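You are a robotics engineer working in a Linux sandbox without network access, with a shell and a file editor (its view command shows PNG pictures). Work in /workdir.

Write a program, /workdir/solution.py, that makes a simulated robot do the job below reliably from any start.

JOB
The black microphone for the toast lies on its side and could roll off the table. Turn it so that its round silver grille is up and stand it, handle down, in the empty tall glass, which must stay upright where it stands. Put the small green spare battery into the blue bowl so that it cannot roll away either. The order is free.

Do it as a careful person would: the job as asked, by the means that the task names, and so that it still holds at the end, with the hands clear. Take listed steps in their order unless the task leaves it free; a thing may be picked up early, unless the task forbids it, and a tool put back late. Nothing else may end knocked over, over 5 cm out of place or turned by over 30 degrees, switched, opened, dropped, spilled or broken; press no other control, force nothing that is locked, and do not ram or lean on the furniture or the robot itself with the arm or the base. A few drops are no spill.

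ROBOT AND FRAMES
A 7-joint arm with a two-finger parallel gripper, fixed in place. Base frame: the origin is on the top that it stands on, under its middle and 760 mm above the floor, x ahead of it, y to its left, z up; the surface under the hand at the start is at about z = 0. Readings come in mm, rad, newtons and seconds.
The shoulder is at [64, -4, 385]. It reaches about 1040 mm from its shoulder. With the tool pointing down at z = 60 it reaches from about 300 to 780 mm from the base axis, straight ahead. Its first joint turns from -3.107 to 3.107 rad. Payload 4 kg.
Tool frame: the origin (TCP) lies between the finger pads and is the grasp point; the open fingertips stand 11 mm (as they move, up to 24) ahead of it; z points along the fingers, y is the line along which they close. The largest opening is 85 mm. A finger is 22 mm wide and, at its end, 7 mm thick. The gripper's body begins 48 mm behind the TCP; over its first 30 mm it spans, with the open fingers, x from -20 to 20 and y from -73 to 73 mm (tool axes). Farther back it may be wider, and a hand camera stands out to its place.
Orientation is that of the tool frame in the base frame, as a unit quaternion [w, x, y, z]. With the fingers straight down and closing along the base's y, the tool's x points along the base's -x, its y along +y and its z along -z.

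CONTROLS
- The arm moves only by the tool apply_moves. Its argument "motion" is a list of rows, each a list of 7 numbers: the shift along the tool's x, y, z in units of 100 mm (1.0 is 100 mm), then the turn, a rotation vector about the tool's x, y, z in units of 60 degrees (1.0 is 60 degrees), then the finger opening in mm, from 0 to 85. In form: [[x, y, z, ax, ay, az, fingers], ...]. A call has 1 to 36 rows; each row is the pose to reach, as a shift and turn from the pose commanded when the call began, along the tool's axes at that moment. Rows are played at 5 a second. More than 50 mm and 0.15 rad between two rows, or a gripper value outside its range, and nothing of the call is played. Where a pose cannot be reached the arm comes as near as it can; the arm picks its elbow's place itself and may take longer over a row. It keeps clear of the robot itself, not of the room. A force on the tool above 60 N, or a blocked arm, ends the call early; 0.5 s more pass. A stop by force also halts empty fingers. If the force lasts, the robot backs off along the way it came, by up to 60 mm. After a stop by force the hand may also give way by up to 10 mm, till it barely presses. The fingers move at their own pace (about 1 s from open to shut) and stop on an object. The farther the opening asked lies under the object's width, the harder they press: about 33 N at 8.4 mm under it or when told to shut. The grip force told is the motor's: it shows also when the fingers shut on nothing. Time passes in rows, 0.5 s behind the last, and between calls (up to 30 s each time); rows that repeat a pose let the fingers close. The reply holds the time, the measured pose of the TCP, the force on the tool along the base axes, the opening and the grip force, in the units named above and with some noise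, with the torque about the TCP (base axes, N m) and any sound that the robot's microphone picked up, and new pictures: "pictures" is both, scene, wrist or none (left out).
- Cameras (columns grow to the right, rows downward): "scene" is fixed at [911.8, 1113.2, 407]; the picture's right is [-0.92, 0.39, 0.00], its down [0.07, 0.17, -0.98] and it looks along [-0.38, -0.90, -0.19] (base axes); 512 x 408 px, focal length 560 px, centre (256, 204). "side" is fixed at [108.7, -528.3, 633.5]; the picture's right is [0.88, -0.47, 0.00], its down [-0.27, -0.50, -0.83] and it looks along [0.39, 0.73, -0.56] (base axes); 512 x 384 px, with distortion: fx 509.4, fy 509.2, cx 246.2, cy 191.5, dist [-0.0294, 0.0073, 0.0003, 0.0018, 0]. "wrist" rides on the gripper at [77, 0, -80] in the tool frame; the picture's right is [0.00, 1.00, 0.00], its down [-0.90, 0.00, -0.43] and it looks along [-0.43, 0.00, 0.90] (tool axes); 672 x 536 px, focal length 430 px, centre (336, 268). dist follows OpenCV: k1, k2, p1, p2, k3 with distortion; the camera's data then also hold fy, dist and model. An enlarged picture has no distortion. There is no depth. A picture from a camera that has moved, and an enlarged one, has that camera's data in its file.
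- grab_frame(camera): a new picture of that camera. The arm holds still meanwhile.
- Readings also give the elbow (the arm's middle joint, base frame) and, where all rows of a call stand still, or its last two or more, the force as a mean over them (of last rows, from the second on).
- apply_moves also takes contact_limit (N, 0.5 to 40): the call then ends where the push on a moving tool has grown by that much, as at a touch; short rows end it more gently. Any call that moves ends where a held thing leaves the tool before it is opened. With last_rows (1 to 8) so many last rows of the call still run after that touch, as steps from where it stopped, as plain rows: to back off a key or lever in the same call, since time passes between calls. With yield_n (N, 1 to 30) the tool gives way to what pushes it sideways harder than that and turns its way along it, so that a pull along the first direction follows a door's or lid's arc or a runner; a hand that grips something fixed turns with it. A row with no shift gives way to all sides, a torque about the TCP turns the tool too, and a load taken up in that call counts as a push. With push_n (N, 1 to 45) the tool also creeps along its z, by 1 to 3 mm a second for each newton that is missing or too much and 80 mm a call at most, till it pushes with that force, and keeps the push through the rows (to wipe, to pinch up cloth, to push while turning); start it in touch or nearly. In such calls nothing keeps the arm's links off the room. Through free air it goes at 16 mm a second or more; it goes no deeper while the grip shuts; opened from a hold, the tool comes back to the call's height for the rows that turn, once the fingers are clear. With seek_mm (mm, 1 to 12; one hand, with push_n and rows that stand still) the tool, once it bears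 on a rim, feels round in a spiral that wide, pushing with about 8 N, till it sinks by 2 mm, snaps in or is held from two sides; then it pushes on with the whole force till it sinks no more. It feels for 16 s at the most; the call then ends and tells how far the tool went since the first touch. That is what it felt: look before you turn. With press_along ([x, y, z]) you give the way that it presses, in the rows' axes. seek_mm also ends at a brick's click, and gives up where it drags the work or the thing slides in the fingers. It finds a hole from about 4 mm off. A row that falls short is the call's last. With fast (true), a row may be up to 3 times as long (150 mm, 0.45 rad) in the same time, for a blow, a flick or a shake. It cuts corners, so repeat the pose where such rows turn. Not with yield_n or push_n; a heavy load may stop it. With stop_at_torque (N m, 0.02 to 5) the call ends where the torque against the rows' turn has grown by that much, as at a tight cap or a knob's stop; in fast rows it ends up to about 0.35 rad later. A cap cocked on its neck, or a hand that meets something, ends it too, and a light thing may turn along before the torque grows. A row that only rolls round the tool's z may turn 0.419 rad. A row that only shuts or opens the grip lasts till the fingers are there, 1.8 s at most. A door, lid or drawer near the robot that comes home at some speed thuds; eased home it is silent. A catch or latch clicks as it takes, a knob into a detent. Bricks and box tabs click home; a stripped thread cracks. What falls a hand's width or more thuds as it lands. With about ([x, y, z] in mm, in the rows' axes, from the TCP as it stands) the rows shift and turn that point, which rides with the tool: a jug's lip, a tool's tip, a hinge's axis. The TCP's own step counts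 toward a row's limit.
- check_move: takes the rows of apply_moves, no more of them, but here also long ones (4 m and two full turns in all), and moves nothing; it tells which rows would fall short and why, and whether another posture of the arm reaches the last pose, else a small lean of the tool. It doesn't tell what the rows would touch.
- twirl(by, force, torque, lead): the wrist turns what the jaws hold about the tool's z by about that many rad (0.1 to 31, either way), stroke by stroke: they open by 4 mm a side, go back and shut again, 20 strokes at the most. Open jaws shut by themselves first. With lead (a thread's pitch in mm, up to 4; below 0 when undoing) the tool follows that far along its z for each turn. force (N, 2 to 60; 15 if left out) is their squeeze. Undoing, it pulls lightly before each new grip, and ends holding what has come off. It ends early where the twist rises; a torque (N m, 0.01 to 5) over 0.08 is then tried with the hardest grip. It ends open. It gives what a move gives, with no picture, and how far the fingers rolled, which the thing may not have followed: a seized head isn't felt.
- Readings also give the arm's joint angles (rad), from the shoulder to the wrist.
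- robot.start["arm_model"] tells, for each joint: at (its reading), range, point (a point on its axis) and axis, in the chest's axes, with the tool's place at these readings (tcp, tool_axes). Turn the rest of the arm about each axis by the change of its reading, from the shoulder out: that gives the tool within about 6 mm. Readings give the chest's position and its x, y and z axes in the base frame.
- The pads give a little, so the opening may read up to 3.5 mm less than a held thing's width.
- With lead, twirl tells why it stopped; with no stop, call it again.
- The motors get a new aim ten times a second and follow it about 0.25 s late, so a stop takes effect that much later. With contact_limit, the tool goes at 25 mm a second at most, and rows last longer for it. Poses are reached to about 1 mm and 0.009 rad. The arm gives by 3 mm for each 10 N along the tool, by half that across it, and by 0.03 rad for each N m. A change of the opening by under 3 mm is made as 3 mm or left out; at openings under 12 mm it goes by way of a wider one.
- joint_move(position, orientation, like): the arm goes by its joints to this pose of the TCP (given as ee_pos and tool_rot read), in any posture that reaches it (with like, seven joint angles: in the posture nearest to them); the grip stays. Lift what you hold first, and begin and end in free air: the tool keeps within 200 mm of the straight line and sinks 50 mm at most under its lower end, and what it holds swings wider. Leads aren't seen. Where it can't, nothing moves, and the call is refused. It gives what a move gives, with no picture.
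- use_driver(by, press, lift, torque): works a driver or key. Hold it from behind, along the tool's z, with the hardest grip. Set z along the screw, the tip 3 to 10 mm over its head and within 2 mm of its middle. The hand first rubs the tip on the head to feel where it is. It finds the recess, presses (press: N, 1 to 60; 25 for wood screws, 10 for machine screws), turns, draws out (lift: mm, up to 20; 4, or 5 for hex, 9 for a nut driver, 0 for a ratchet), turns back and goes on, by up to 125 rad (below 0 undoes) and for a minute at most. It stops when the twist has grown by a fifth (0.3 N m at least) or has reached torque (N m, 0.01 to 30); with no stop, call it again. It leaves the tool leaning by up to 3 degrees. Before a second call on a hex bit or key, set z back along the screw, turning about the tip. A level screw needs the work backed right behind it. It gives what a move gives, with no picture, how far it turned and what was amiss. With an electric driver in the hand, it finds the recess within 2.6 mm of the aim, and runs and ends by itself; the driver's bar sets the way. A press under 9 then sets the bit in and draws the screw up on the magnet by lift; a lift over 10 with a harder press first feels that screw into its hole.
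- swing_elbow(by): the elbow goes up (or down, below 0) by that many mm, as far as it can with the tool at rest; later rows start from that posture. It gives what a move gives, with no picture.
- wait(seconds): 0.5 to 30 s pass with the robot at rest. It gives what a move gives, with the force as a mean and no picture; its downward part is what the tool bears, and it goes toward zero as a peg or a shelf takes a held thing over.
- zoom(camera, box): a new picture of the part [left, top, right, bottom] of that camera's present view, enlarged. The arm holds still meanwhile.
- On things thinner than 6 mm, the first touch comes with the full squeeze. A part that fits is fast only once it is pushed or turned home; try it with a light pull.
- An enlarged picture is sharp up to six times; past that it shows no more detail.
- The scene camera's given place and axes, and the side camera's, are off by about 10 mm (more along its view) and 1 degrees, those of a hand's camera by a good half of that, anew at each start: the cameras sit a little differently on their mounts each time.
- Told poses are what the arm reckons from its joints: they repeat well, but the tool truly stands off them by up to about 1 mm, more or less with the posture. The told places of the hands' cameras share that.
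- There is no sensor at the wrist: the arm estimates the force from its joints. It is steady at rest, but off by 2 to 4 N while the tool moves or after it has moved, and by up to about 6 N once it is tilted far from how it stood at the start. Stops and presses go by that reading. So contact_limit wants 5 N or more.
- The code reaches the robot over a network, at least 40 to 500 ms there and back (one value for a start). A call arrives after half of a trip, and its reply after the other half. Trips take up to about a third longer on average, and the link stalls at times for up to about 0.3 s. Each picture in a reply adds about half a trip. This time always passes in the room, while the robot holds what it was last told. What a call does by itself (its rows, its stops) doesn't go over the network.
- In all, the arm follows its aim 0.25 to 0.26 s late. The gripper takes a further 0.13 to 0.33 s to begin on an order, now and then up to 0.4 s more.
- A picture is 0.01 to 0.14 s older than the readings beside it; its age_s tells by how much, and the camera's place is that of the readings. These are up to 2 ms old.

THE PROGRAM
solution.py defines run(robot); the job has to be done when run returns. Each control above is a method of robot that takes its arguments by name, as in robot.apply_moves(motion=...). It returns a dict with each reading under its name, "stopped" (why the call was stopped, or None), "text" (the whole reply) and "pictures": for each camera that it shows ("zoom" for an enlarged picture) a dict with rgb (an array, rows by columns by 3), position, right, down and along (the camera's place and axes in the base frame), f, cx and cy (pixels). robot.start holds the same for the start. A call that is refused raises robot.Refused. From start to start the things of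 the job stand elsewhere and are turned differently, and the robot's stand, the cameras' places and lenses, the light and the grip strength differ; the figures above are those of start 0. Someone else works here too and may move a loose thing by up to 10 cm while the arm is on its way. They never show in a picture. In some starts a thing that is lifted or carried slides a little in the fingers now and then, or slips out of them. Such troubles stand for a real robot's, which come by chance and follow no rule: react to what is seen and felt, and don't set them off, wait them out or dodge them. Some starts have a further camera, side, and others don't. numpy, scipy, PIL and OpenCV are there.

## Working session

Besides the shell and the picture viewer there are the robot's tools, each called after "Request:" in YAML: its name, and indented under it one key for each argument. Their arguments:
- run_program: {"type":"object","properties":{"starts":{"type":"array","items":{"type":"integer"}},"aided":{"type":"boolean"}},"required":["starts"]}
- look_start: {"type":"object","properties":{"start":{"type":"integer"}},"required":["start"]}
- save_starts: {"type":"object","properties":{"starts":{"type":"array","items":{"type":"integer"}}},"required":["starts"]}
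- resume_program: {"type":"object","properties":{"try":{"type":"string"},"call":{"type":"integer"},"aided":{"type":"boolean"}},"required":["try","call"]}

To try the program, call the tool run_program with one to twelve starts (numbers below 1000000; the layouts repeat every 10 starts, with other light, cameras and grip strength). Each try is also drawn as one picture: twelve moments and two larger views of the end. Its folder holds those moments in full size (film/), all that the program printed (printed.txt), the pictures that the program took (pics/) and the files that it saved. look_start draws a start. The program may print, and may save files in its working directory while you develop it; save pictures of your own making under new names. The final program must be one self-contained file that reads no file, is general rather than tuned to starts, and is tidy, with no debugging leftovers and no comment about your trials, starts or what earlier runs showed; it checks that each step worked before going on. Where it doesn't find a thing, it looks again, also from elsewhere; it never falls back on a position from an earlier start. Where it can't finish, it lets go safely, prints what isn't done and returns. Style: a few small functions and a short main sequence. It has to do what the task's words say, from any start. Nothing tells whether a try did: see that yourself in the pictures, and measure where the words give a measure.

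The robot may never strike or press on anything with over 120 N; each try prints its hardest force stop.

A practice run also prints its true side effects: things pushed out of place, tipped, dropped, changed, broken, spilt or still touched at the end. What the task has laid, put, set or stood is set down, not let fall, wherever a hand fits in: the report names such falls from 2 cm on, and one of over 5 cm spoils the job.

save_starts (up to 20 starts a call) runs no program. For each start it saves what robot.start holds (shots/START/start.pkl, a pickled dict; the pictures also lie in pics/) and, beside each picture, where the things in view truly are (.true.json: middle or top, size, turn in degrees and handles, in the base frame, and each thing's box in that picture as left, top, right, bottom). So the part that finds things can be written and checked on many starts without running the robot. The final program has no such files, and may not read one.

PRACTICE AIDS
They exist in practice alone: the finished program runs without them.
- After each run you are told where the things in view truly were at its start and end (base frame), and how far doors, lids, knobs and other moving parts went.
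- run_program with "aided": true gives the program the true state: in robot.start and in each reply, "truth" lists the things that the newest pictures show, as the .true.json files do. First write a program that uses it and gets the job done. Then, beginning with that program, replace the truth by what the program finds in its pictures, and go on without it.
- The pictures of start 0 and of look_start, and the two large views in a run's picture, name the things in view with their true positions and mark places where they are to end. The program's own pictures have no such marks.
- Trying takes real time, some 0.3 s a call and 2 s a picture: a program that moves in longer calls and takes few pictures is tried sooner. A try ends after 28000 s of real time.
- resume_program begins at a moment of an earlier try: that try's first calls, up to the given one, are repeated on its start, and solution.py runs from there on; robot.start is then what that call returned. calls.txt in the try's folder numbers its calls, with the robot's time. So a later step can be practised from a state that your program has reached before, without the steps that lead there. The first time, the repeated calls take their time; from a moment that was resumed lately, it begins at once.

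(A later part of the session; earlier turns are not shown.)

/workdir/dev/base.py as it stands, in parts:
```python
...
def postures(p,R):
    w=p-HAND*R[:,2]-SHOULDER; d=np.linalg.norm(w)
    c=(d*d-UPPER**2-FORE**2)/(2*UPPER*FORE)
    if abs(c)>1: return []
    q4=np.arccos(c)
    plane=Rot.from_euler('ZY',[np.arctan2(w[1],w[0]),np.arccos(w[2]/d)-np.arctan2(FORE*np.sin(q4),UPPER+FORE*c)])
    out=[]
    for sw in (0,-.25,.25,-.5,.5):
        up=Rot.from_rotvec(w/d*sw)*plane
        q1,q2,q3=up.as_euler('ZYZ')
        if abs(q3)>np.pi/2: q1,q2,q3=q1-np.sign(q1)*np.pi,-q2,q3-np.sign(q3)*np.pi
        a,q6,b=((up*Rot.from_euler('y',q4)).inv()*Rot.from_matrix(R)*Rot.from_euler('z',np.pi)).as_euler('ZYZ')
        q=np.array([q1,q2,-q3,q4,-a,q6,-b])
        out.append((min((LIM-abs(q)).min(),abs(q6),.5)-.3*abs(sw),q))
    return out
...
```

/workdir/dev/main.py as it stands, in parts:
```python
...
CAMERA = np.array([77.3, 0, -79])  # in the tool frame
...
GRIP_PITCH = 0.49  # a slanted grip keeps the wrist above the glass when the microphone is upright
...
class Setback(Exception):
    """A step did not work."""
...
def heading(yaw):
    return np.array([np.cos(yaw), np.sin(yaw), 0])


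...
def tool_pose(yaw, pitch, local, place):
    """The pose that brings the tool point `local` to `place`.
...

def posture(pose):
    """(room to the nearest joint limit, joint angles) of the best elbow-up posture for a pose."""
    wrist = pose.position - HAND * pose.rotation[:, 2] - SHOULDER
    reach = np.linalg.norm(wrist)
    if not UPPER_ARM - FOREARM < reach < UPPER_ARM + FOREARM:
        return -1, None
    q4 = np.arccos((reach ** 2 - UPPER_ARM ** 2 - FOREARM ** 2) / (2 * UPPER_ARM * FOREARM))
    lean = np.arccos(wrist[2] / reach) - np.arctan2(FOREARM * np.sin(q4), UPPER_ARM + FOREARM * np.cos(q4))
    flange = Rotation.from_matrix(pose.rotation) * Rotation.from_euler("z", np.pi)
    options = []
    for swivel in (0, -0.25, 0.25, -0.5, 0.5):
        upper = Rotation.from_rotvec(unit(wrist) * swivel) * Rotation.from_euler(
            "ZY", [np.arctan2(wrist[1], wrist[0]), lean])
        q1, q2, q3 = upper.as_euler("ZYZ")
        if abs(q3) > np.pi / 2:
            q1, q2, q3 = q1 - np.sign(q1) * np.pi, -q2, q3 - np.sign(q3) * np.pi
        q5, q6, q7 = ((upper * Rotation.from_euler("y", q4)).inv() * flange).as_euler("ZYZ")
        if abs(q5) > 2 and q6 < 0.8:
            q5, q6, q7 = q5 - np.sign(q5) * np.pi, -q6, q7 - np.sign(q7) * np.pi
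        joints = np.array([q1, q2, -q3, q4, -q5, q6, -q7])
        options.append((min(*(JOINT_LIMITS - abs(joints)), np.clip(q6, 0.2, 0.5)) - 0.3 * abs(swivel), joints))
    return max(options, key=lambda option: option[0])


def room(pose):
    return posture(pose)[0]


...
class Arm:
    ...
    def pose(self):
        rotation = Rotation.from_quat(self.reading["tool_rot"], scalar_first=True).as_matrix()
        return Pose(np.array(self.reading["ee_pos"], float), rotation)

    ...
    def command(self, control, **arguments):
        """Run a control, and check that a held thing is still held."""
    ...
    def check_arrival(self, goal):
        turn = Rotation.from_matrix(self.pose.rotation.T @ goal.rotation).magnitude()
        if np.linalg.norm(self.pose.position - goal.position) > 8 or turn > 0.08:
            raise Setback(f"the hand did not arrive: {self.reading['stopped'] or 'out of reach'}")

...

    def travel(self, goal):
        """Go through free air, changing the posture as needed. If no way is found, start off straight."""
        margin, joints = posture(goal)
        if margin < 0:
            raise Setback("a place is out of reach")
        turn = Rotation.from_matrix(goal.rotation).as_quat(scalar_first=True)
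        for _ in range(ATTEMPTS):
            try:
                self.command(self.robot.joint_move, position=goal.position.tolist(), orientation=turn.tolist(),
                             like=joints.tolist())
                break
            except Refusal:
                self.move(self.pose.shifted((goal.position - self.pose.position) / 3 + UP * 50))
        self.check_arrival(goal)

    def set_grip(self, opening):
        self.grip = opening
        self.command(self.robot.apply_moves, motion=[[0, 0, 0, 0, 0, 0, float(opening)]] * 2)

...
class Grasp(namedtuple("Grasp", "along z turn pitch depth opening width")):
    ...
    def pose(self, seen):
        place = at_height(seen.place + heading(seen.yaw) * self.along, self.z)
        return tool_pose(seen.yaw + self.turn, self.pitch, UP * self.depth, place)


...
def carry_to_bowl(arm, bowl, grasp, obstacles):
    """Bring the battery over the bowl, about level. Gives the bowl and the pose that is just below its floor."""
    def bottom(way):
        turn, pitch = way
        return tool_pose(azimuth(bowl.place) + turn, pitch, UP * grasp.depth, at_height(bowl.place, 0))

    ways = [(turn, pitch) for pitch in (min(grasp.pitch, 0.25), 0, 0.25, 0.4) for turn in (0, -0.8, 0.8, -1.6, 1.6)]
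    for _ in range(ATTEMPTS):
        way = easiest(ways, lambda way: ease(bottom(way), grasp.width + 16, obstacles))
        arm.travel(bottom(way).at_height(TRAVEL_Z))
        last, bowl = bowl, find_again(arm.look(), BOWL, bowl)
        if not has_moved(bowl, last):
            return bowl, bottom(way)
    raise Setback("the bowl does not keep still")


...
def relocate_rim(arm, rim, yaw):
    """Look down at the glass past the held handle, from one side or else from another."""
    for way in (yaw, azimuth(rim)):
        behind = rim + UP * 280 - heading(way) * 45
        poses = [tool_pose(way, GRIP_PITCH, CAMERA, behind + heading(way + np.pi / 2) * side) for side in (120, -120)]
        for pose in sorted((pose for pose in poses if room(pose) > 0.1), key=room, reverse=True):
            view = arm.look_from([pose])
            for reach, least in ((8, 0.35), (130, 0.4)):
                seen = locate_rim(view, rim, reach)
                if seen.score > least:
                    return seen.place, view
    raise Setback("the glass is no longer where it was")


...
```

Request:
resume_program:
  try: "013_start47302"
  call: 17

```text
start 47302: the program ran to its end; ended at 201 s after 25 calls; force stops 0; side effects: none; picture: runs/016_start47302/film.png
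truly, at the start (base frame, mm): microphone middle [171.0, 396.0, 21.0], turned -135.0 degrees; glass top [321.0, 174.0, 11.0], turned 18.0 degrees; aa battery middle [225.0, 182.0, 7.0], turned -106.0 degrees; small bowl middle [459.0, 417.0, 31.0], turned -45.0 degrees; fork middle [-48.0, 473.0, 6.0], turned -43.0 degrees; soup spoon middle [164.0, 688.0, 7.0], turned -45.0 degrees; sausage slice middle [-128.0, 291.0, 13.0], turned -45.0 degrees; soup plate middle [-158.0, 296.0, 24.0], turned 44.0 degrees; tall glass middle [321.0, 174.0, 68.0], turned 18.0 degrees; glass charger plate middle [-156.0, 297.0, 10.0], turned 141.0 degrees; boiled egg half middle [-173.0, 284.0, 17.0], turned -53.0 degrees
truly, at the end (base frame, mm): microphone middle [171.0, 396.0, 21.0], turned -135.0 degrees; glass top [321.0, 174.0, 11.0], turned 18.0 degrees; aa battery middle [225.0, 182.0, 7.0], turned -106.0 degrees; small bowl middle [459.0, 417.0, 31.0], turned -45.0 degrees; tall glass middle [321.0, 174.0, 68.0], turned 18.0 degrees; fork middle [639.0, 210.0, 6.0], turned 138.0 degrees
p.float64(0.4416727967286027), array([ 1.21807331e+00,  2.00113649e-01, -1.11022302e-16,  1.92667174e+00,
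        2.91058260e-01,  1.43508818e+00, -2.60832720e+00]))
   ok 97.6 [222.9, 186.8, 360.0] [1.234, 0.201, 0.028, 1.923, 0.286, 1.435, -2.595] [93.1, 77.1, 797.0] None
   straight ok [1.244, 0.377, 0.028, 2.093, 0.321, 1.114, -2.709]
   ok 113.4 [400.6, 155.0, 268.2] [0.182, 0.365, -0.044, 1.943, -0.304, 0.911, 1.969] [208.0, 22.0, 778.0] None
out30 (np.float64(0.425), array([ 1.58402074,  0.46981952,  0.53480456,  2.00337216,  0.13255368,
        1.0892968 , -2.42719531]))
   ok 126.9 [242.4, 208.9, 259.5] [1.587, 0.456, 0.543, 2.018, 0.14, 1.089, -2.424] [63.0, 188.0, 760.9] None
   straight ok [1.426, 0.375, 0.269, 2.096, 0.244, 1.086, -2.602]
   ok 142.3 [401.2, 155.2, 268.3] [0.195, 0.365, -0.03, 1.941, -0.305, 0.913, 1.97] [207.8, 24.0, 777.9] None
out60 (np.float64(0.425), array([ 1.51730122,  0.51395831,  0.4932758 ,  1.91210519,  0.13504052,
        1.12447289, -2.40627809]))
   ok 155.7 [262.1, 231.9, 259.9] [1.525, 0.499, 0.504, 1.927, 0.141, 1.122, -2.403] [75.1, 203.9, 753.0] None
   straight ok [1.433, 0.375, 0.288, 2.096, 0.236, 1.086, -2.587]
   ok 171.2 [401.2, 154.9, 268.4] [0.18, 0.365, -0.045, 1.941, -0.304, 0.911, 1.972] [208.3, 21.1, 778.2] None
out60up50 (np.float64(0.45125970231976176), array([ 1.16569513,  0.38786784, -0.        ,  1.84410142,  0.31921382,
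        1.32187307, -2.5987403 ]))
   ok 185.2 [261.6, 232.6, 309.9] [1.19, 0.387, 0.037, 1.843, 0.311, 1.318, -2.587] [123.9, 146.2, 774.0] None
   straight ok [1.232, 0.37, 0.023, 2.094, 0.319, 1.11, -2.707]
   ok 200.6 [401.1, 155.0, 268.2] [0.202, 0.367, -0.017, 1.937, -0.309, 0.922, 1.976] [209.0, 24.9, 778.1] None
y+2 (np.float64(0.3699153095660039), array([ 1.65959918,  0.42990346,  0.5801294 ,  2.08508469,  0.12747336,
        1.06130353, -2.45101859]))
   refused it found no way there; nothing moved
y-2 (np.float64(0.3584543945657807), array([ 1.66273976,  0.42427341,  0.58724911,  2.09654561,  0.13027404,
        1.05496119, -2.44884266]))
   refused it found no way there; nothing moved
x+2 (np.float64(0.3663024408341153), array([ 1.65451175,  0.42812952,  0.58235129,  2.08869756,  0.13091476,
        1.05744577, -2.44627081]))
   refused it found no way there; nothing moved
x-2 (np.float64(0.36208351802098554), array([ 1.66781762,  0.42605702,  0.58497198,  2.09291648,  0.12679767,
        1.05882661, -2.45360725]))
   refused it found no way there; nothing moved
```

```bash
cd /workdir && head -22 runs/016_start47302/printed.txt | grep -v '^  *[0-9-]' | cut -c1-200
```

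```text
no like (np.float64(0.3641768472172681), array([ 1.66116084,  0.42708548,  0.58366812,  2.09082315,  0.12886549,
   ok 49.6 [222.4, 186.7, 259.9] [0.389, 0.803, -1.309, 2.063, 0.775, 1.538, 2.868] [340.1, 103.9, 682.0] None
   straight ok [0.389, 0.801, -1.309, 2.063, 0.775, 1.536, 2.866]
   ok 54.4 [401.5, 154.4, 268.7] [0.182, 0.363, -0.037, 1.941, -0.309, 0.913, 1.984] [208.0, 22.0, 778.1] None
sw0 (np.float64(0.3641768472172681), array([ 1.66116084,  0.42708548,  0.58366812,  2.09082315,  0.12886549,
   ok 68.6 [222.5, 186.6, 259.7] [1.312, 0.372, 0.126, 2.094, 0.29, 1.096, -2.663] [105.0, 146.8, 776.0] None
   straight ok [1.312, 0.37, 0.126, 2.093, 0.29, 1.1, -2.662]
   ok 83.5 [400.6, 155.5, 268.1] [0.206, 0.367, -0.016, 1.939, -0.311, 0.92, 1.976] [207.9, 25.1, 778.1] None
sw+ (np.float64(0.3641768472172681), array([ 1.66116084,  0.42708548,  0.58366812,  2.09082315,  0.12886549,
   refused it found no way there; nothing moved
up50 (np.float64(0.425), array([ 1.76843114,  0.34014968,  0.70350085,  2.01761421,  0.1417515 ,
   refused it found no way there; nothing moved
up100 (np.float64(0.4416727967286027), array([ 1.21807331e+00,  2.00113649e-01, -1.11022302e-16,  1.92667174e+00,
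   ok 97.6 [222.9, 186.8, 360.0] [1.234, 0.201, 0.028, 1.923, 0.286, 1.435, -2.595] [93.1, 77.1, 797.0] None
   straight ok [1.244, 0.377, 0.028, 2.093, 0.321, 1.114, -2.709]
   ok 113.4 [400.6, 155.0, 268.2] [0.182, 0.365, -0.044, 1.943, -0.304, 0.911, 1.969] [208.0, 22.0, 778.0] None
out30 (np.float64(0.425), array([ 1.58402074,  0.46981952,  0.53480456,  2.00337216,  0.13255368,
```

```bash
cd /workdir/dev && python3 - <<'E'
s=open('main.py').read()
def rep(a,b):
    global s
    assert s.count(a)==1,a
    s=s.replace(a,b)
rep('''def posture(pose):
    """(room to the nearest joint limit, joint angles) of the best elbow-up posture for a pose."""
''','''def postures(pose):
    """The elbow-up postures for a pose as (room to the nearest joint limit, joint angles), the roomiest first."""
''')
rep('''        return -1, None
''','''        return []
''')
rep('''    return max(options, key=lambda option: option[0])


def room(pose):
    return posture(pose)[0]
''','''    return sorted((option for option in options if option[0] >= 0), key=lambda option: -option[0])


def room(pose):
    return max((margin for margin, _ in postures(pose)), default=-1)
''')
a=s.index('    def travel(self, goal):'); b=s.index('    def set_grip(')
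s=s[:a]+'''    def travel(self, goal):
        """Go through free air, into the roomiest posture to which the robot finds a way."""
        turn = Rotation.from_matrix(goal.rotation).as_quat(scalar_first=True)
        for _, joints in postures(goal):
            with suppress(Refusal):
                self.command(self.robot.joint_move, position=goal.position.tolist(), orientation=turn.tolist(),
                             like=joints.tolist())
                return self.check_arrival(goal)
        raise Setback("a place is out of reach")

'''+s[b:]
rep('''    """Bring the battery over the bowl, about level. Gives the bowl and the pose that is just below its floor."""
''','''    """Bring the battery over the bowl, about level. Gives the bowl and a pose just below its floor."""
''')
rep('''    ways = [(turn, pitch) for pitch in (min(grasp.pitch, 0.25), 0, 0.25, 0.4) for turn in (0, -0.8, 0.8, -1.6, 1.6)]
''','''    ways = [(turn, pitch) for pitch in (min(grasp.pitch, 0.25), 0, 0.25, 0.4)
            for turn in (0, -0.8, 0.8, -1.6, 1.6)]
''')
rep('''        poses = [tool_pose(way, GRIP_PITCH, CAMERA, behind + heading(way + np.pi / 2) * side) for side in (120, -120)]
''','''        poses = [tool_pose(way, GRIP_PITCH, CAMERA, behind + heading(way + turn) * 120)
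                 for turn in (np.pi / 2, -np.pi / 2)]
''')
open('main.py','w').write(s)
E
grep -n 'posture(' main.py; cp main.py ../solution.py; python3 -c "import main"
```

```text
(no output)
```

Request:
run_program:
  starts: [200,201,202,203,204,205,206,207,208,209,212,222]

```text
start 200: the program ran to its end; ended at 143 s after 64 calls; force stops 0; side effects: none; picture: runs/017_start200/film.png
truly, at the start (base frame, mm): microphone middle [451.0, 209.0, 21.0], turned 180.0 degrees; glass top [341.0, 37.0, 11.0], turned -157.0 degrees; aa battery middle [547.0, -169.0, 7.0], turned 82.0 degrees; small bowl middle [670.0, 20.0, 31.0], turned -90.0 degrees; fork middle [650.0, -253.0, 6.0], turned 93.0 degrees; tall glass middle [341.0, 37.0, 68.0], turned -157.0 degrees
truly, at the end (base frame, mm): microphone middle [343.0, 34.0, 120.0], turned -164.0 degrees; glass top [341.0, 37.0, 11.0], turned -157.0 degrees; aa battery middle [666.0, 13.0, 11.0], turned 2.0 degrees; small bowl middle [670.0, 20.0, 31.0], turned -90.0 degrees; tall glass middle [341.0, 37.0, 68.0], turned -157.0 degrees
Done: battery into the bowl.
Done: microphone into the glass.

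start 201: the program ran to its end; ended at 158 s after 64 calls; force stops 0; side effects: none; picture: runs/017_start201/film.png
truly, at the start (base frame, mm): microphone middle [451.0, 159.0, 21.0], turned 180.0 degrees; glass top [515.0, -263.0, 11.0], turned 82.0 degrees; aa battery middle [514.0, -189.0, 7.0], turned 72.0 degrees; small bowl middle [670.0, -30.0, 31.0], turned -90.0 degrees; soup spoon middle [653.0, 370.0, 7.0], turned -90.0 degrees; fork middle [351.0, 369.0, 6.0], turned -88.0 degrees; tall glass middle [515.0, -263.0, 68.0], turned 82.0 degrees
truly, at the end (base frame, mm): microphone middle [516.0, -263.0, 120.0], turned 159.0 degrees; glass top [515.0, -263.0, 11.0], turned 82.0 degrees; aa battery middle [676.0, -21.0, 11.0], turned -49.0 degrees; small bowl middle [670.0, -30.0, 31.0], turned -90.0 degrees; tall glass middle [515.0, -263.0, 68.0], turned 82.0 degrees; fork middle [650.0, -303.0, 6.0], turned 93.0 degrees
Done: battery into the bowl.
Done: microphone into the glass.

start 202: the program ran to its end; ended at 153 s after 64 calls; force stops 0; side effects: none; picture: runs/017_start202/film.png
truly, at the start (base frame, mm): microphone middle [171.0, 396.0, 21.0], turned -135.0 degrees; glass top [321.0, 174.0, 11.0], turned 18.0 degrees; aa battery middle [225.0, 182.0, 7.0], turned -106.0 degrees; small bowl middle [459.0, 417.0, 31.0], turned -45.0 degrees; tall glass middle [321.0, 174.0, 68.0], turned 18.0 degrees
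truly, at the end (base frame, mm): microphone middle [322.0, 175.0, 120.0], turned -137.0 degrees; glass top [321.0, 174.0, 11.0], turned 18.0 degrees; aa battery middle [463.0, 405.0, 11.0], turned 46.0 degrees; small bowl middle [459.0, 417.0, 31.0], turned -45.0 degrees; tall glass middle [321.0, 174.0, 68.0], turned 18.0 degrees; fork middle [639.0, 210.0, 6.0], turned 138.0 degrees
Done: battery into the bowl.
Done: microphone into the glass.

start 203: the program ran to its end; ended at 141 s after 64 calls; force stops 0; side effects: none; picture: runs/017_start203/film.png
truly, at the start (base frame, mm): microphone middle [401.0, 159.0, 21.0], turned 180.0 degrees; glass top [398.0, -287.0, 11.0], turned 105.0 degrees; aa battery middle [513.0, 195.0, 7.0], turned 35.0 degrees; small bowl middle [620.0, -30.0, 31.0], turned -90.0 degrees; tall glass middle [398.0, -287.0, 68.0], turned 105.0 degrees; fork middle [600.0, -303.0, 6.0], turned 93.0 degrees; boiled egg half middle [780.0, -252.0, 17.0], turned -111.0 degrees; soup plate middle [800.0, -263.0, 24.0], turned 98.0 degrees; glass charger plate middle [800.0, -260.0, 10.0], turned -141.0 degrees; sausage slice middle [810.0, -286.0, 13.0], turned -90.0 degrees
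truly, at the end (base frame, mm): microphone middle [399.0, -287.0, 120.0], turned 149.0 degrees; glass top [398.0, -287.0, 11.0], turned 105.0 degrees; aa battery middle [616.0, -21.0, 11.0], turned -3.0 degrees; small bowl middle [620.0, -30.0, 31.0], turned -90.0 degrees; tall glass middle [398.0, -287.0, 68.0], turned 105.0 degrees; fork middle [600.0, -303.0, 6.0], turned 93.0 degrees
Done: battery into the bowl.
Done: microphone into the glass.

start 204: the program ran to its end; ended at 163 s after 64 calls; force stops 0; side effects: none; picture: runs/017_start204/film.png
truly, at the start (base frame, mm): microphone middle [451.0, 159.0, 21.0], turned 180.0 degrees; glass top [567.0, -352.0, 11.0], turned 101.0 degrees; aa battery middle [424.0, -275.0, 7.0], turned -108.0 degrees; small bowl middle [670.0, -30.0, 31.0], turned -90.0 degrees; tall glass middle [567.0, -352.0, 68.0], turned 101.0 degrees; fork middle [650.0, -303.0, 6.0], turned 93.0 degrees; boiled egg half middle [830.0, -253.0, 17.0], turned -111.0 degrees; soup plate middle [850.0, -263.0, 24.0], turned 98.0 degrees
truly, at the end (base frame, mm): microphone middle [569.0, -351.0, 120.0], turned 139.0 degrees; glass top [567.0, -352.0, 11.0], turned 101.0 degrees; aa battery middle [678.0, -23.0, 11.0], turned 177.0 degrees; small bowl middle [670.0, -30.0, 31.0], turned -90.0 degrees; tall glass middle [567.0, -352.0, 68.0], turned 101.0 degrees; fork middle [650.0, -303.0, 6.0], turned 93.0 degrees
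Done: battery into the bowl.
Done: microphone into the glass.

start 205: the program ran to its end; ended at 147 s after 64 calls; force stops 0; side effects: none; picture: runs/017_start205/film.png
truly, at the start (base frame, mm): microphone middle [451.0, 159.0, 21.0], turned 180.0 degrees; glass top [480.0, -303.0, 11.0], turned -105.0 degrees; aa battery middle [449.0, -99.0, 7.0], turned -97.0 degrees; small bowl middle [670.0, -30.0, 31.0], turned -90.0 degrees; soup spoon middle [653.0, 370.0, 7.0], turned -90.0 degrees; fork middle [351.0, 369.0, 6.0], turned -88.0 degrees
truly, at the end (base frame, mm): microphone middle [480.0, -304.0, 120.0], turned 153.0 degrees; glass top [480.0, -303.0, 11.0], turned -105.0 degrees; aa battery middle [677.0, -38.0, 11.0], turned 177.0 degrees; small bowl middle [670.0, -30.0, 31.0], turned -90.0 degrees; tall glass middle [480.0, -303.0, 68.0], turned -105.0 degrees; fork middle [650.0, -303.0, 6.0], turned 93.0 degrees
Done: battery into the bowl.
Done: microphone into the glass.

start 206: the program ran to its end; ended at 150 s after 64 calls; force stops 0; side effects: none; picture: runs/017_start206/film.png
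truly, at the start (base frame, mm): microphone middle [431.0, -206.0, 21.0], turned 135.0 degrees; glass top [131.0, -209.0, 11.0], turned -16.0 degrees; aa battery middle [159.0, -543.0, 7.0], turned 102.0 degrees; small bowl middle [453.0, -495.0, 31.0], turned -135.0 degrees; tall glass middle [131.0, -209.0, 68.0], turned -16.0 degrees; fork middle [246.0, -674.0, 6.0], turned 48.0 degrees
truly, at the end (base frame, mm): microphone middle [129.0, -209.0, 120.0], turned 118.0 degrees; glass top [131.0, -209.0, 11.0], turned -16.0 degrees; aa battery middle [465.0, -495.0, 11.0], turned 128.0 degrees; small bowl middle [453.0, -495.0, 31.0], turned -135.0 degrees; tall glass middle [131.0, -209.0, 68.0], turned -16.0 degrees
Done: battery into the bowl.
Done: microphone into the glass.

start 207: the program ran to its end; ended at 142 s after 64 calls; force stops 0; side effects: none; picture: runs/017_start207/film.png
truly, at the start (base frame, mm): microphone middle [431.0, -206.0, 21.0], turned 135.0 degrees; glass top [65.0, -255.0, 11.0], turned 82.0 degrees; aa battery middle [288.0, -536.0, 7.0], turned 62.0 degrees; small bowl middle [453.0, -495.0, 31.0], turned -135.0 degrees; soup spoon middle [723.0, -199.0, 7.0], turned -135.0 degrees; fork middle [509.0, 13.0, 6.0], turned -133.0 degrees
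truly, at the end (base frame, mm): microphone middle [66.0, -255.0, 120.0], turned 100.0 degrees; glass top [65.0, -255.0, 11.0], turned 82.0 degrees; aa battery middle [457.0, -487.0, 11.0], turned -52.0 degrees; small bowl middle [453.0, -495.0, 31.0], turned -135.0 degrees; tall glass middle [65.0, -255.0, 68.0], turned 82.0 degrees
Done: battery into the bowl.
Done: microphone into the glass.

start 208: the program ran to its end; ended at 138 s after 64 calls; force stops 0; side effects: none; picture: runs/017_start208/film.png
truly, at the start (base frame, mm): microphone middle [401.0, 159.0, 21.0], turned 180.0 degrees; glass top [274.0, -146.0, 11.0], turned 45.0 degrees; aa battery middle [466.0, -268.0, 7.0], turned 25.0 degrees; small bowl middle [620.0, -30.0, 31.0], turned -90.0 degrees; tall glass middle [274.0, -146.0, 68.0], turned 45.0 degrees; fork middle [600.0, -303.0, 6.0], turned 93.0 degrees
truly, at the end (base frame, mm): microphone middle [275.0, -145.0, 120.0], turned 155.0 degrees; glass top [274.0, -146.0, 11.0], turned 45.0 degrees; aa battery middle [617.0, -22.0, 11.0], turned -3.0 degrees; small bowl middle [620.0, -30.0, 31.0], turned -90.0 degrees; tall glass middle [274.0, -146.0, 68.0], turned 45.0 degrees
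Done: battery into the bowl.
Done: microphone into the glass.

start 209: the program ran to its end; ended at 137 s after 63 calls; force stops 0; side effects: none; picture: runs/017_start209/film.png
truly, at the start (base frame, mm): microphone middle [401.0, 209.0, 21.0], turned 180.0 degrees; glass top [471.0, -136.0, 11.0], turned 145.0 degrees; aa battery middle [461.0, 153.0, 7.0], turned -99.0 degrees; small bowl middle [620.0, 20.0, 31.0], turned -90.0 degrees; fork middle [301.0, 419.0, 6.0], turned -88.0 degrees; soup spoon middle [603.0, 420.0, 7.0], turned -90.0 degrees
truly, at the end (base frame, mm): microphone middle [470.0, -141.0, 120.0], turned 171.0 degrees; glass top [471.0, -136.0, 11.0], turned 145.0 degrees; aa battery middle [626.0, 19.0, 11.0], turned 91.0 degrees; small bowl middle [620.0, 20.0, 31.0], turned -90.0 degrees; tall glass middle [471.0, -136.0, 68.0], turned 145.0 degrees; fork middle [600.0, -253.0, 6.0], turned 93.0 degrees
Done: battery into the bowl.
Done: microphone into the glass.

start 212: the program ran to its end; ended at 157 s after 64 calls; force stops 0; side effects: none; picture: runs/017_start212/film.png
truly, at the start (base frame, mm): microphone middle [171.0, 396.0, 21.0], turned -135.0 degrees; glass top [321.0, 174.0, 11.0], turned 18.0 degrees; aa battery middle [225.0, 182.0, 7.0], turned -106.0 degrees; small bowl middle [459.0, 417.0, 31.0], turned -45.0 degrees; fork middle [-48.0, 473.0, 6.0], turned -43.0 degrees; sausage slice middle [-128.0, 291.0, 13.0], turned -45.0 degrees; soup plate middle [-158.0, 296.0, 24.0], turned 44.0 degrees; glass charger plate middle [-156.0, 297.0, 10.0], turned 141.0 degrees; boiled egg half middle [-173.0, 284.0, 17.0], turned -53.0 degrees; soup spoon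 middle [164.0, 688.0, 7.0], turned -45.0 degrees
truly, at the end (base frame, mm): microphone middle [321.0, 173.0, 120.0], turned -137.0 degrees; glass top [321.0, 174.0, 11.0], turned 18.0 degrees; aa battery middle [457.0, 408.0, 11.0], turned 46.0 degrees; small bowl middle [459.0, 417.0, 31.0], turned -45.0 degrees; tall glass middle [321.0, 174.0, 68.0], turned 18.0 degrees; fork middle [639.0, 210.0, 6.0], turned 138.0 degrees
Done: battery into the bowl.
Done: microphone into the glass.

start 222: the program ran to its end; ended at 168 s after 64 calls; force stops 0; side effects: none; picture: runs/017_start222/film.png
truly, at the start (base frame, mm): microphone middle [171.0, 396.0, 21.0], turned -135.0 degrees; glass top [321.0, 174.0, 11.0], turned 18.0 degrees; aa battery middle [225.0, 182.0, 7.0], turned -106.0 degrees; small bowl middle [460.0, 417.0, 31.0], turned -45.0 degrees; tall glass middle [321.0, 174.0, 68.0], turned 18.0 degrees
truly, at the end (base frame, mm): microphone middle [321.0, 175.0, 120.0], turned -137.0 degrees; glass top [321.0, 174.0, 11.0], turned 18.0 degrees; aa battery middle [467.0, 402.0, 11.0], turned 47.0 degrees; small bowl middle [460.0, 417.0, 31.0], turned -45.0 degrees; tall glass middle [321.0, 174.0, 68.0], turned 18.0 degrees; fork middle [639.0, 210.0, 6.0], turned 138.0 degrees
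Done: battery into the bowl.
Done: microphone into the glass.
```

Request:
run_program:
  starts: [1310,2421,3532,4643,5754,6865,7976,8087,9198,10209,11313,12427]

```text
start 1310: the program ran to its end; ended at 149 s after 64 calls; force stops 0; side effects: none; picture: runs/018_start1310/film.png
truly, at the start (base frame, mm): microphone middle [451.0, 209.0, 21.0], turned 180.0 degrees; glass top [341.0, 37.0, 11.0], turned -157.0 degrees; aa battery middle [547.0, -169.0, 7.0], turned 82.0 degrees; small bowl middle [670.0, 20.0, 31.0], turned -90.0 degrees
truly, at the end (base frame, mm): microphone middle [342.0, 38.0, 120.0], turned -164.0 degrees; glass top [341.0, 37.0, 11.0], turned -157.0 degrees; aa battery middle [665.0, 23.0, 11.0], turned 2.0 degrees; small bowl middle [670.0, 20.0, 31.0], turned -90.0 degrees; tall glass middle [341.0, 37.0, 68.0], turned -157.0 degrees
Done: battery into the bowl.
Done: microphone into the glass.

start 2421: the program ran to its end; ended at 151 s after 64 calls; force stops 0; side effects: none; picture: runs/018_start2421/film.png
truly, at the start (base frame, mm): microphone middle [451.0, 159.0, 21.0], turned 180.0 degrees; glass top [515.0, -263.0, 11.0], turned 82.0 degrees; aa battery middle [514.0, -189.0, 7.0], turned 72.0 degrees; small bowl middle [670.0, -30.0, 31.0], turned -90.0 degrees; tall glass middle [515.0, -263.0, 68.0], turned 82.0 degrees
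truly, at the end (base frame, mm): microphone middle [515.0, -263.0, 120.0], turned 159.0 degrees; glass top [515.0, -263.0, 11.0], turned 82.0 degrees; aa battery middle [671.0, -24.0, 11.0], turned -49.0 degrees; small bowl middle [670.0, -30.0, 31.0], turned -90.0 degrees; tall glass middle [515.0, -263.0, 68.0], turned 82.0 degrees; fork middle [650.0, -303.0, 6.0], turned 93.0 degrees
Done: battery into the bowl.
Done: microphone into the glass.

start 3532: the program ran to its end; ended at 177 s after 64 calls; force stops 0; side effects: none; picture: runs/018_start3532/film.png
truly, at the start (base frame, mm): microphone middle [171.0, 396.0, 21.0], turned -135.0 degrees; glass top [321.0, 174.0, 11.0], turned 18.0 degrees; aa battery middle [225.0, 182.0, 7.0], turned -106.0 degrees; small bowl middle [460.0, 417.0, 31.0], turned -45.0 degrees; tall glass middle [321.0, 174.0, 68.0], turned 18.0 degrees; fork middle [639.0, 210.0, 6.0], turned 138.0 degrees; boiled egg half middle [730.0, 373.0, 17.0], turned -66.0 degrees; soup plate middle [751.0, 380.0, 24.0], turned 143.0 degrees; glass charger plate middle [750.0, 382.0, 10.0], turned -96.0 degrees; sausage slice middle [775.0, 370.0, 13.0], turned -45.0 degrees
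truly, at the end (base frame, mm): microphone middle [322.0, 174.0, 120.0], turned -137.0 degrees; glass top [321.0, 174.0, 11.0], turned 18.0 degrees; aa battery middle [471.0, 398.0, 11.0], turned 49.0 degrees; small bowl middle [460.0, 417.0, 31.0], turned -45.0 degrees; tall glass middle [321.0, 174.0, 68.0], turned 18.0 degrees; fork middle [639.0, 210.0, 6.0], turned 138.0 degrees
Done: battery into the bowl.
Done: microphone into the glass.

start 4643: the program ran to its end; ended at 166 s after 64 calls; force stops 0; side effects: none; picture: runs/018_start4643/film.png
truly, at the start (base frame, mm): microphone middle [401.0, 159.0, 21.0], turned 180.0 degrees; glass top [398.0, -287.0, 11.0], turned 105.0 degrees; aa battery middle [513.0, 195.0, 7.0], turned 35.0 degrees; small bowl middle [620.0, -30.0, 31.0], turned -90.0 degrees; soup spoon middle [603.0, 370.0, 7.0], turned -90.0 degrees; fork middle [301.0, 369.0, 6.0], turned -88.0 degrees; boiled egg half middle [799.0, 299.0, 17.0], turned -4.0 degrees; soup plate middle [798.0, 320.0, 24.0], turned -89.0 degrees
truly, at the end (base frame, mm): microphone middle [400.0, -285.0, 120.0], turned 149.0 degrees; glass top [398.0, -287.0, 11.0], turned 105.0 degrees; aa battery middle [617.0, -22.0, 11.0], turned -3.0 degrees; small bowl middle [620.0, -30.0, 31.0], turned -90.0 degrees; tall glass middle [398.0, -287.0, 68.0], turned 105.0 degrees; fork middle [600.0, -303.0, 6.0], turned 93.0 degrees
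Done: battery into the bowl.
Done: microphone into the glass.

start 5754: the program ran to its end; ended at 212 s after 78 calls; force stops 0; side effects: none; picture: runs/018_start5754/film.png
truly, at the start (base frame, mm): microphone middle [451.0, 159.0, 21.0], turned 180.0 degrees; glass top [567.0, -352.0, 11.0], turned 101.0 degrees; aa battery middle [424.0, -275.0, 7.0], turned -108.0 degrees; small bowl middle [670.0, -30.0, 31.0], turned -90.0 degrees
truly, at the end (base frame, mm): microphone middle [567.0, -351.0, 120.0], turned 153.0 degrees; glass top [567.0, -352.0, 11.0], turned 101.0 degrees; aa battery middle [676.0, -26.0, 11.0], turned 177.0 degrees; small bowl middle [670.0, -30.0, 31.0], turned -90.0 degrees; tall glass middle [567.0, -352.0, 68.0], turned 101.0 degrees; fork middle [650.0, -303.0, 6.0], turned 93.0 degrees
Done: battery into the bowl.
Done: microphone into the glass.

start 6865: the program ran to its end; ended at 145 s after 64 calls; force stops 0; side effects: none; picture: runs/018_start6865/film.png
truly, at the start (base frame, mm): microphone middle [451.0, 159.0, 21.0], turned 180.0 degrees; glass top [480.0, -303.0, 11.0], turned -105.0 degrees; aa battery middle [449.0, -99.0, 7.0], turned -97.0 degrees; small bowl middle [670.0, -30.0, 31.0], turned -90.0 degrees; tall glass middle [480.0, -303.0, 68.0], turned -105.0 degrees; fork middle [650.0, -303.0, 6.0], turned 93.0 degrees
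truly, at the end (base frame, mm): microphone middle [478.0, -304.0, 120.0], turned 152.0 degrees; glass top [480.0, -303.0, 11.0], turned -105.0 degrees; aa battery middle [677.0, -38.0, 11.0], turned 177.0 degrees; small bowl middle [670.0, -30.0, 31.0], turned -90.0 degrees; tall glass middle [480.0, -303.0, 68.0], turned -105.0 degrees; fork middle [650.0, -303.0, 6.0], turned 93.0 degrees
Done: battery into the bowl.
Done: microphone into the glass.

start 7976: the program ran to its end; ended at 135 s after 64 calls; force stops 0; side effects: none; picture: runs/018_start7976/film.png
truly, at the start (base frame, mm): microphone middle [431.0, -206.0, 21.0], turned 135.0 degrees; glass top [131.0, -209.0, 11.0], turned -16.0 degrees; aa battery middle [159.0, -543.0, 7.0], turned 102.0 degrees; small bowl middle [453.0, -495.0, 31.0], turned -135.0 degrees; tall glass middle [131.0, -209.0, 68.0], turned -16.0 degrees; fork middle [246.0, -674.0, 6.0], turned 48.0 degrees
truly, at the end (base frame, mm): microphone middle [132.0, -206.0, 120.0], turned 133.0 degrees; glass top [131.0, -209.0, 11.0], turned -16.0 degrees; aa battery middle [454.0, -504.0, 11.0], turned 128.0 degrees; small bowl middle [453.0, -495.0, 31.0], turned -135.0 degrees; tall glass middle [131.0, -209.0, 68.0], turned -16.0 degrees
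Done: battery into the bowl.
Done: microphone into the glass.

start 8087: the program ran to its end; ended at 166 s after 64 calls; force stops 0; side effects: none; picture: runs/018_start8087/film.png
truly, at the start (base frame, mm): microphone middle [431.0, -207.0, 21.0], turned 135.0 degrees; glass top [65.0, -255.0, 11.0], turned 82.0 degrees; aa battery middle [288.0, -536.0, 7.0], turned 61.0 degrees; small bowl middle [453.0, -495.0, 31.0], turned -135.0 degrees; tall glass middle [65.0, -255.0, 68.0], turned 82.0 degrees; fork middle [246.0, -674.0, 6.0], turned 48.0 degrees
truly, at the end (base frame, mm): microphone middle [57.0, -255.0, 120.0], turned 100.0 degrees; glass top [64.0, -255.0, 11.0], turned 83.0 degrees; aa battery middle [445.0, -498.0, 11.0], turned -52.0 degrees; small bowl middle [453.0, -495.0, 31.0], turned -135.0 degrees; tall glass middle [64.0, -255.0, 68.0], turned 83.0 degrees
Done: battery into the bowl.
Done: microphone into the glass.

start 9198: the program ran to its end; ended at 143 s after 64 calls; force stops 0; side effects: none; picture: runs/018_start9198/film.png
truly, at the start (base frame, mm): microphone middle [401.0, 159.0, 21.0], turned 180.0 degrees; glass top [274.0, -146.0, 11.0], turned 45.0 degrees; aa battery middle [466.0, -268.0, 7.0], turned 25.0 degrees; small bowl middle [620.0, -30.0, 31.0], turned -90.0 degrees; fork middle [301.0, 369.0, 6.0], turned -88.0 degrees; soup spoon middle [603.0, 370.0, 7.0], turned -90.0 degrees; soup plate middle [98.0, 321.0, 24.0], turned -1.0 degrees; glass charger plate middle [100.0, 320.0, 10.0], turned 96.0 degrees
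truly, at the end (base frame, mm): microphone middle [276.0, -144.0, 120.0], turned 155.0 degrees; glass top [274.0, -146.0, 11.0], turned 45.0 degrees; aa battery middle [615.0, -38.0, 11.0], turned -3.0 degrees; small bowl middle [620.0, -30.0, 31.0], turned -90.0 degrees; tall glass middle [274.0, -146.0, 68.0], turned 45.0 degrees
Done: battery into the bowl.
Done: microphone into the glass.

start 10209: the program ran to its end; ended at 165 s after 63 calls; force stops 0; side effects: none; picture: runs/018_start10209/film.png
truly, at the start (base frame, mm): microphone middle [401.0, 209.0, 21.0], turned 180.0 degrees; glass top [471.0, -136.0, 11.0], turned 145.0 degrees; aa battery middle [461.0, 153.0, 7.0], turned -99.0 degrees; small bowl middle [620.0, 20.0, 31.0], turned -90.0 degrees; tall glass middle [471.0, -136.0, 68.0], turned 145.0 degrees; fork middle [600.0, -253.0, 6.0], turned 93.0 degrees; boiled egg half middle [780.0, -202.0, 17.0], turned -111.0 degrees; soup plate middle [800.0, -213.0, 24.0], turned 98.0 degrees; glass charger plate middle [800.0, -210.0, 10.0], turned -141.0 degrees; sausage slice middle [810.0, -236.0, 13.0], turned -90.0 degrees
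truly, at the end (base frame, mm): microphone middle [471.0, -138.0, 120.0], turned 171.0 degrees; glass top [471.0, -136.0, 11.0], turned 145.0 degrees; aa battery middle [620.0, 19.0, 11.0], turned 91.0 degrees; small bowl middle [620.0, 20.0, 31.0], turned -90.0 degrees; tall glass middle [471.0, -136.0, 68.0], turned 145.0 degrees; fork middle [600.0, -253.0, 6.0], turned 93.0 degrees
Done: battery into the bowl.
Done: microphone into the glass.

start 11313: the program ran to its end; ended at 145 s after 64 calls; force stops 0; side effects: none; picture: runs/018_start11313/film.png
truly, at the start (base frame, mm): microphone middle [401.0, 159.0, 21.0], turned 180.0 degrees; glass top [398.0, -287.0, 11.0], turned 105.0 degrees; aa battery middle [513.0, 195.0, 7.0], turned 35.0 degrees; small bowl middle [620.0, -30.0, 31.0], turned -90.0 degrees; fork middle [301.0, 369.0, 6.0], turned -88.0 degrees; soup spoon middle [603.0, 370.0, 7.0], turned -90.0 degrees; sausage slice middle [115.0, 297.0, 13.0], turned -90.0 degrees; soup plate middle [98.0, 321.0, 24.0], turned -1.0 degrees; glass charger plate middle [100.0, 320.0, 10.0], turned 96.0 degrees
truly, at the end (base frame, mm): microphone middle [395.0, -292.0, 120.0], turned 149.0 degrees; glass top [398.0, -287.0, 11.0], turned 105.0 degrees; aa battery middle [617.0, -24.0, 11.0], turned -3.0 degrees; small bowl middle [620.0, -30.0, 31.0], turned -90.0 degrees; tall glass middle [398.0, -287.0, 68.0], turned 105.0 degrees; fork middle [600.0, -303.0, 6.0], turned 93.0 degrees
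Done: battery into the bowl.
Done: microphone into the glass.

start 12427: the program ran to its end; ended at 160 s after 64 calls; force stops 0; side effects: none; picture: runs/018_start12427/film.png
truly, at the start (base frame, mm): microphone middle [431.0, -207.0, 21.0], turned 135.0 degrees; glass top [65.0, -255.0, 11.0], turned 82.0 degrees; aa battery middle [288.0, -536.0, 7.0], turned 61.0 degrees; small bowl middle [453.0, -495.0, 31.0], turned -135.0 degrees; tall glass middle [65.0, -255.0, 68.0], turned 82.0 degrees; fork middle [246.0, -674.0, 6.0], turned 48.0 degrees
truly, at the end (base frame, mm): microphone middle [60.0, -255.0, 120.0], turned 100.0 degrees; glass top [65.0, -255.0, 11.0], turned 82.0 degrees; aa battery middle [456.0, -487.0, 11.0], turned -52.0 degrees; small bowl middle [453.0, -495.0, 31.0], turned -135.0 degrees; tall glass middle [65.0, -255.0, 68.0], turned 82.0 degrees
Done: battery into the bowl.
Done: microphone into the glass.
```

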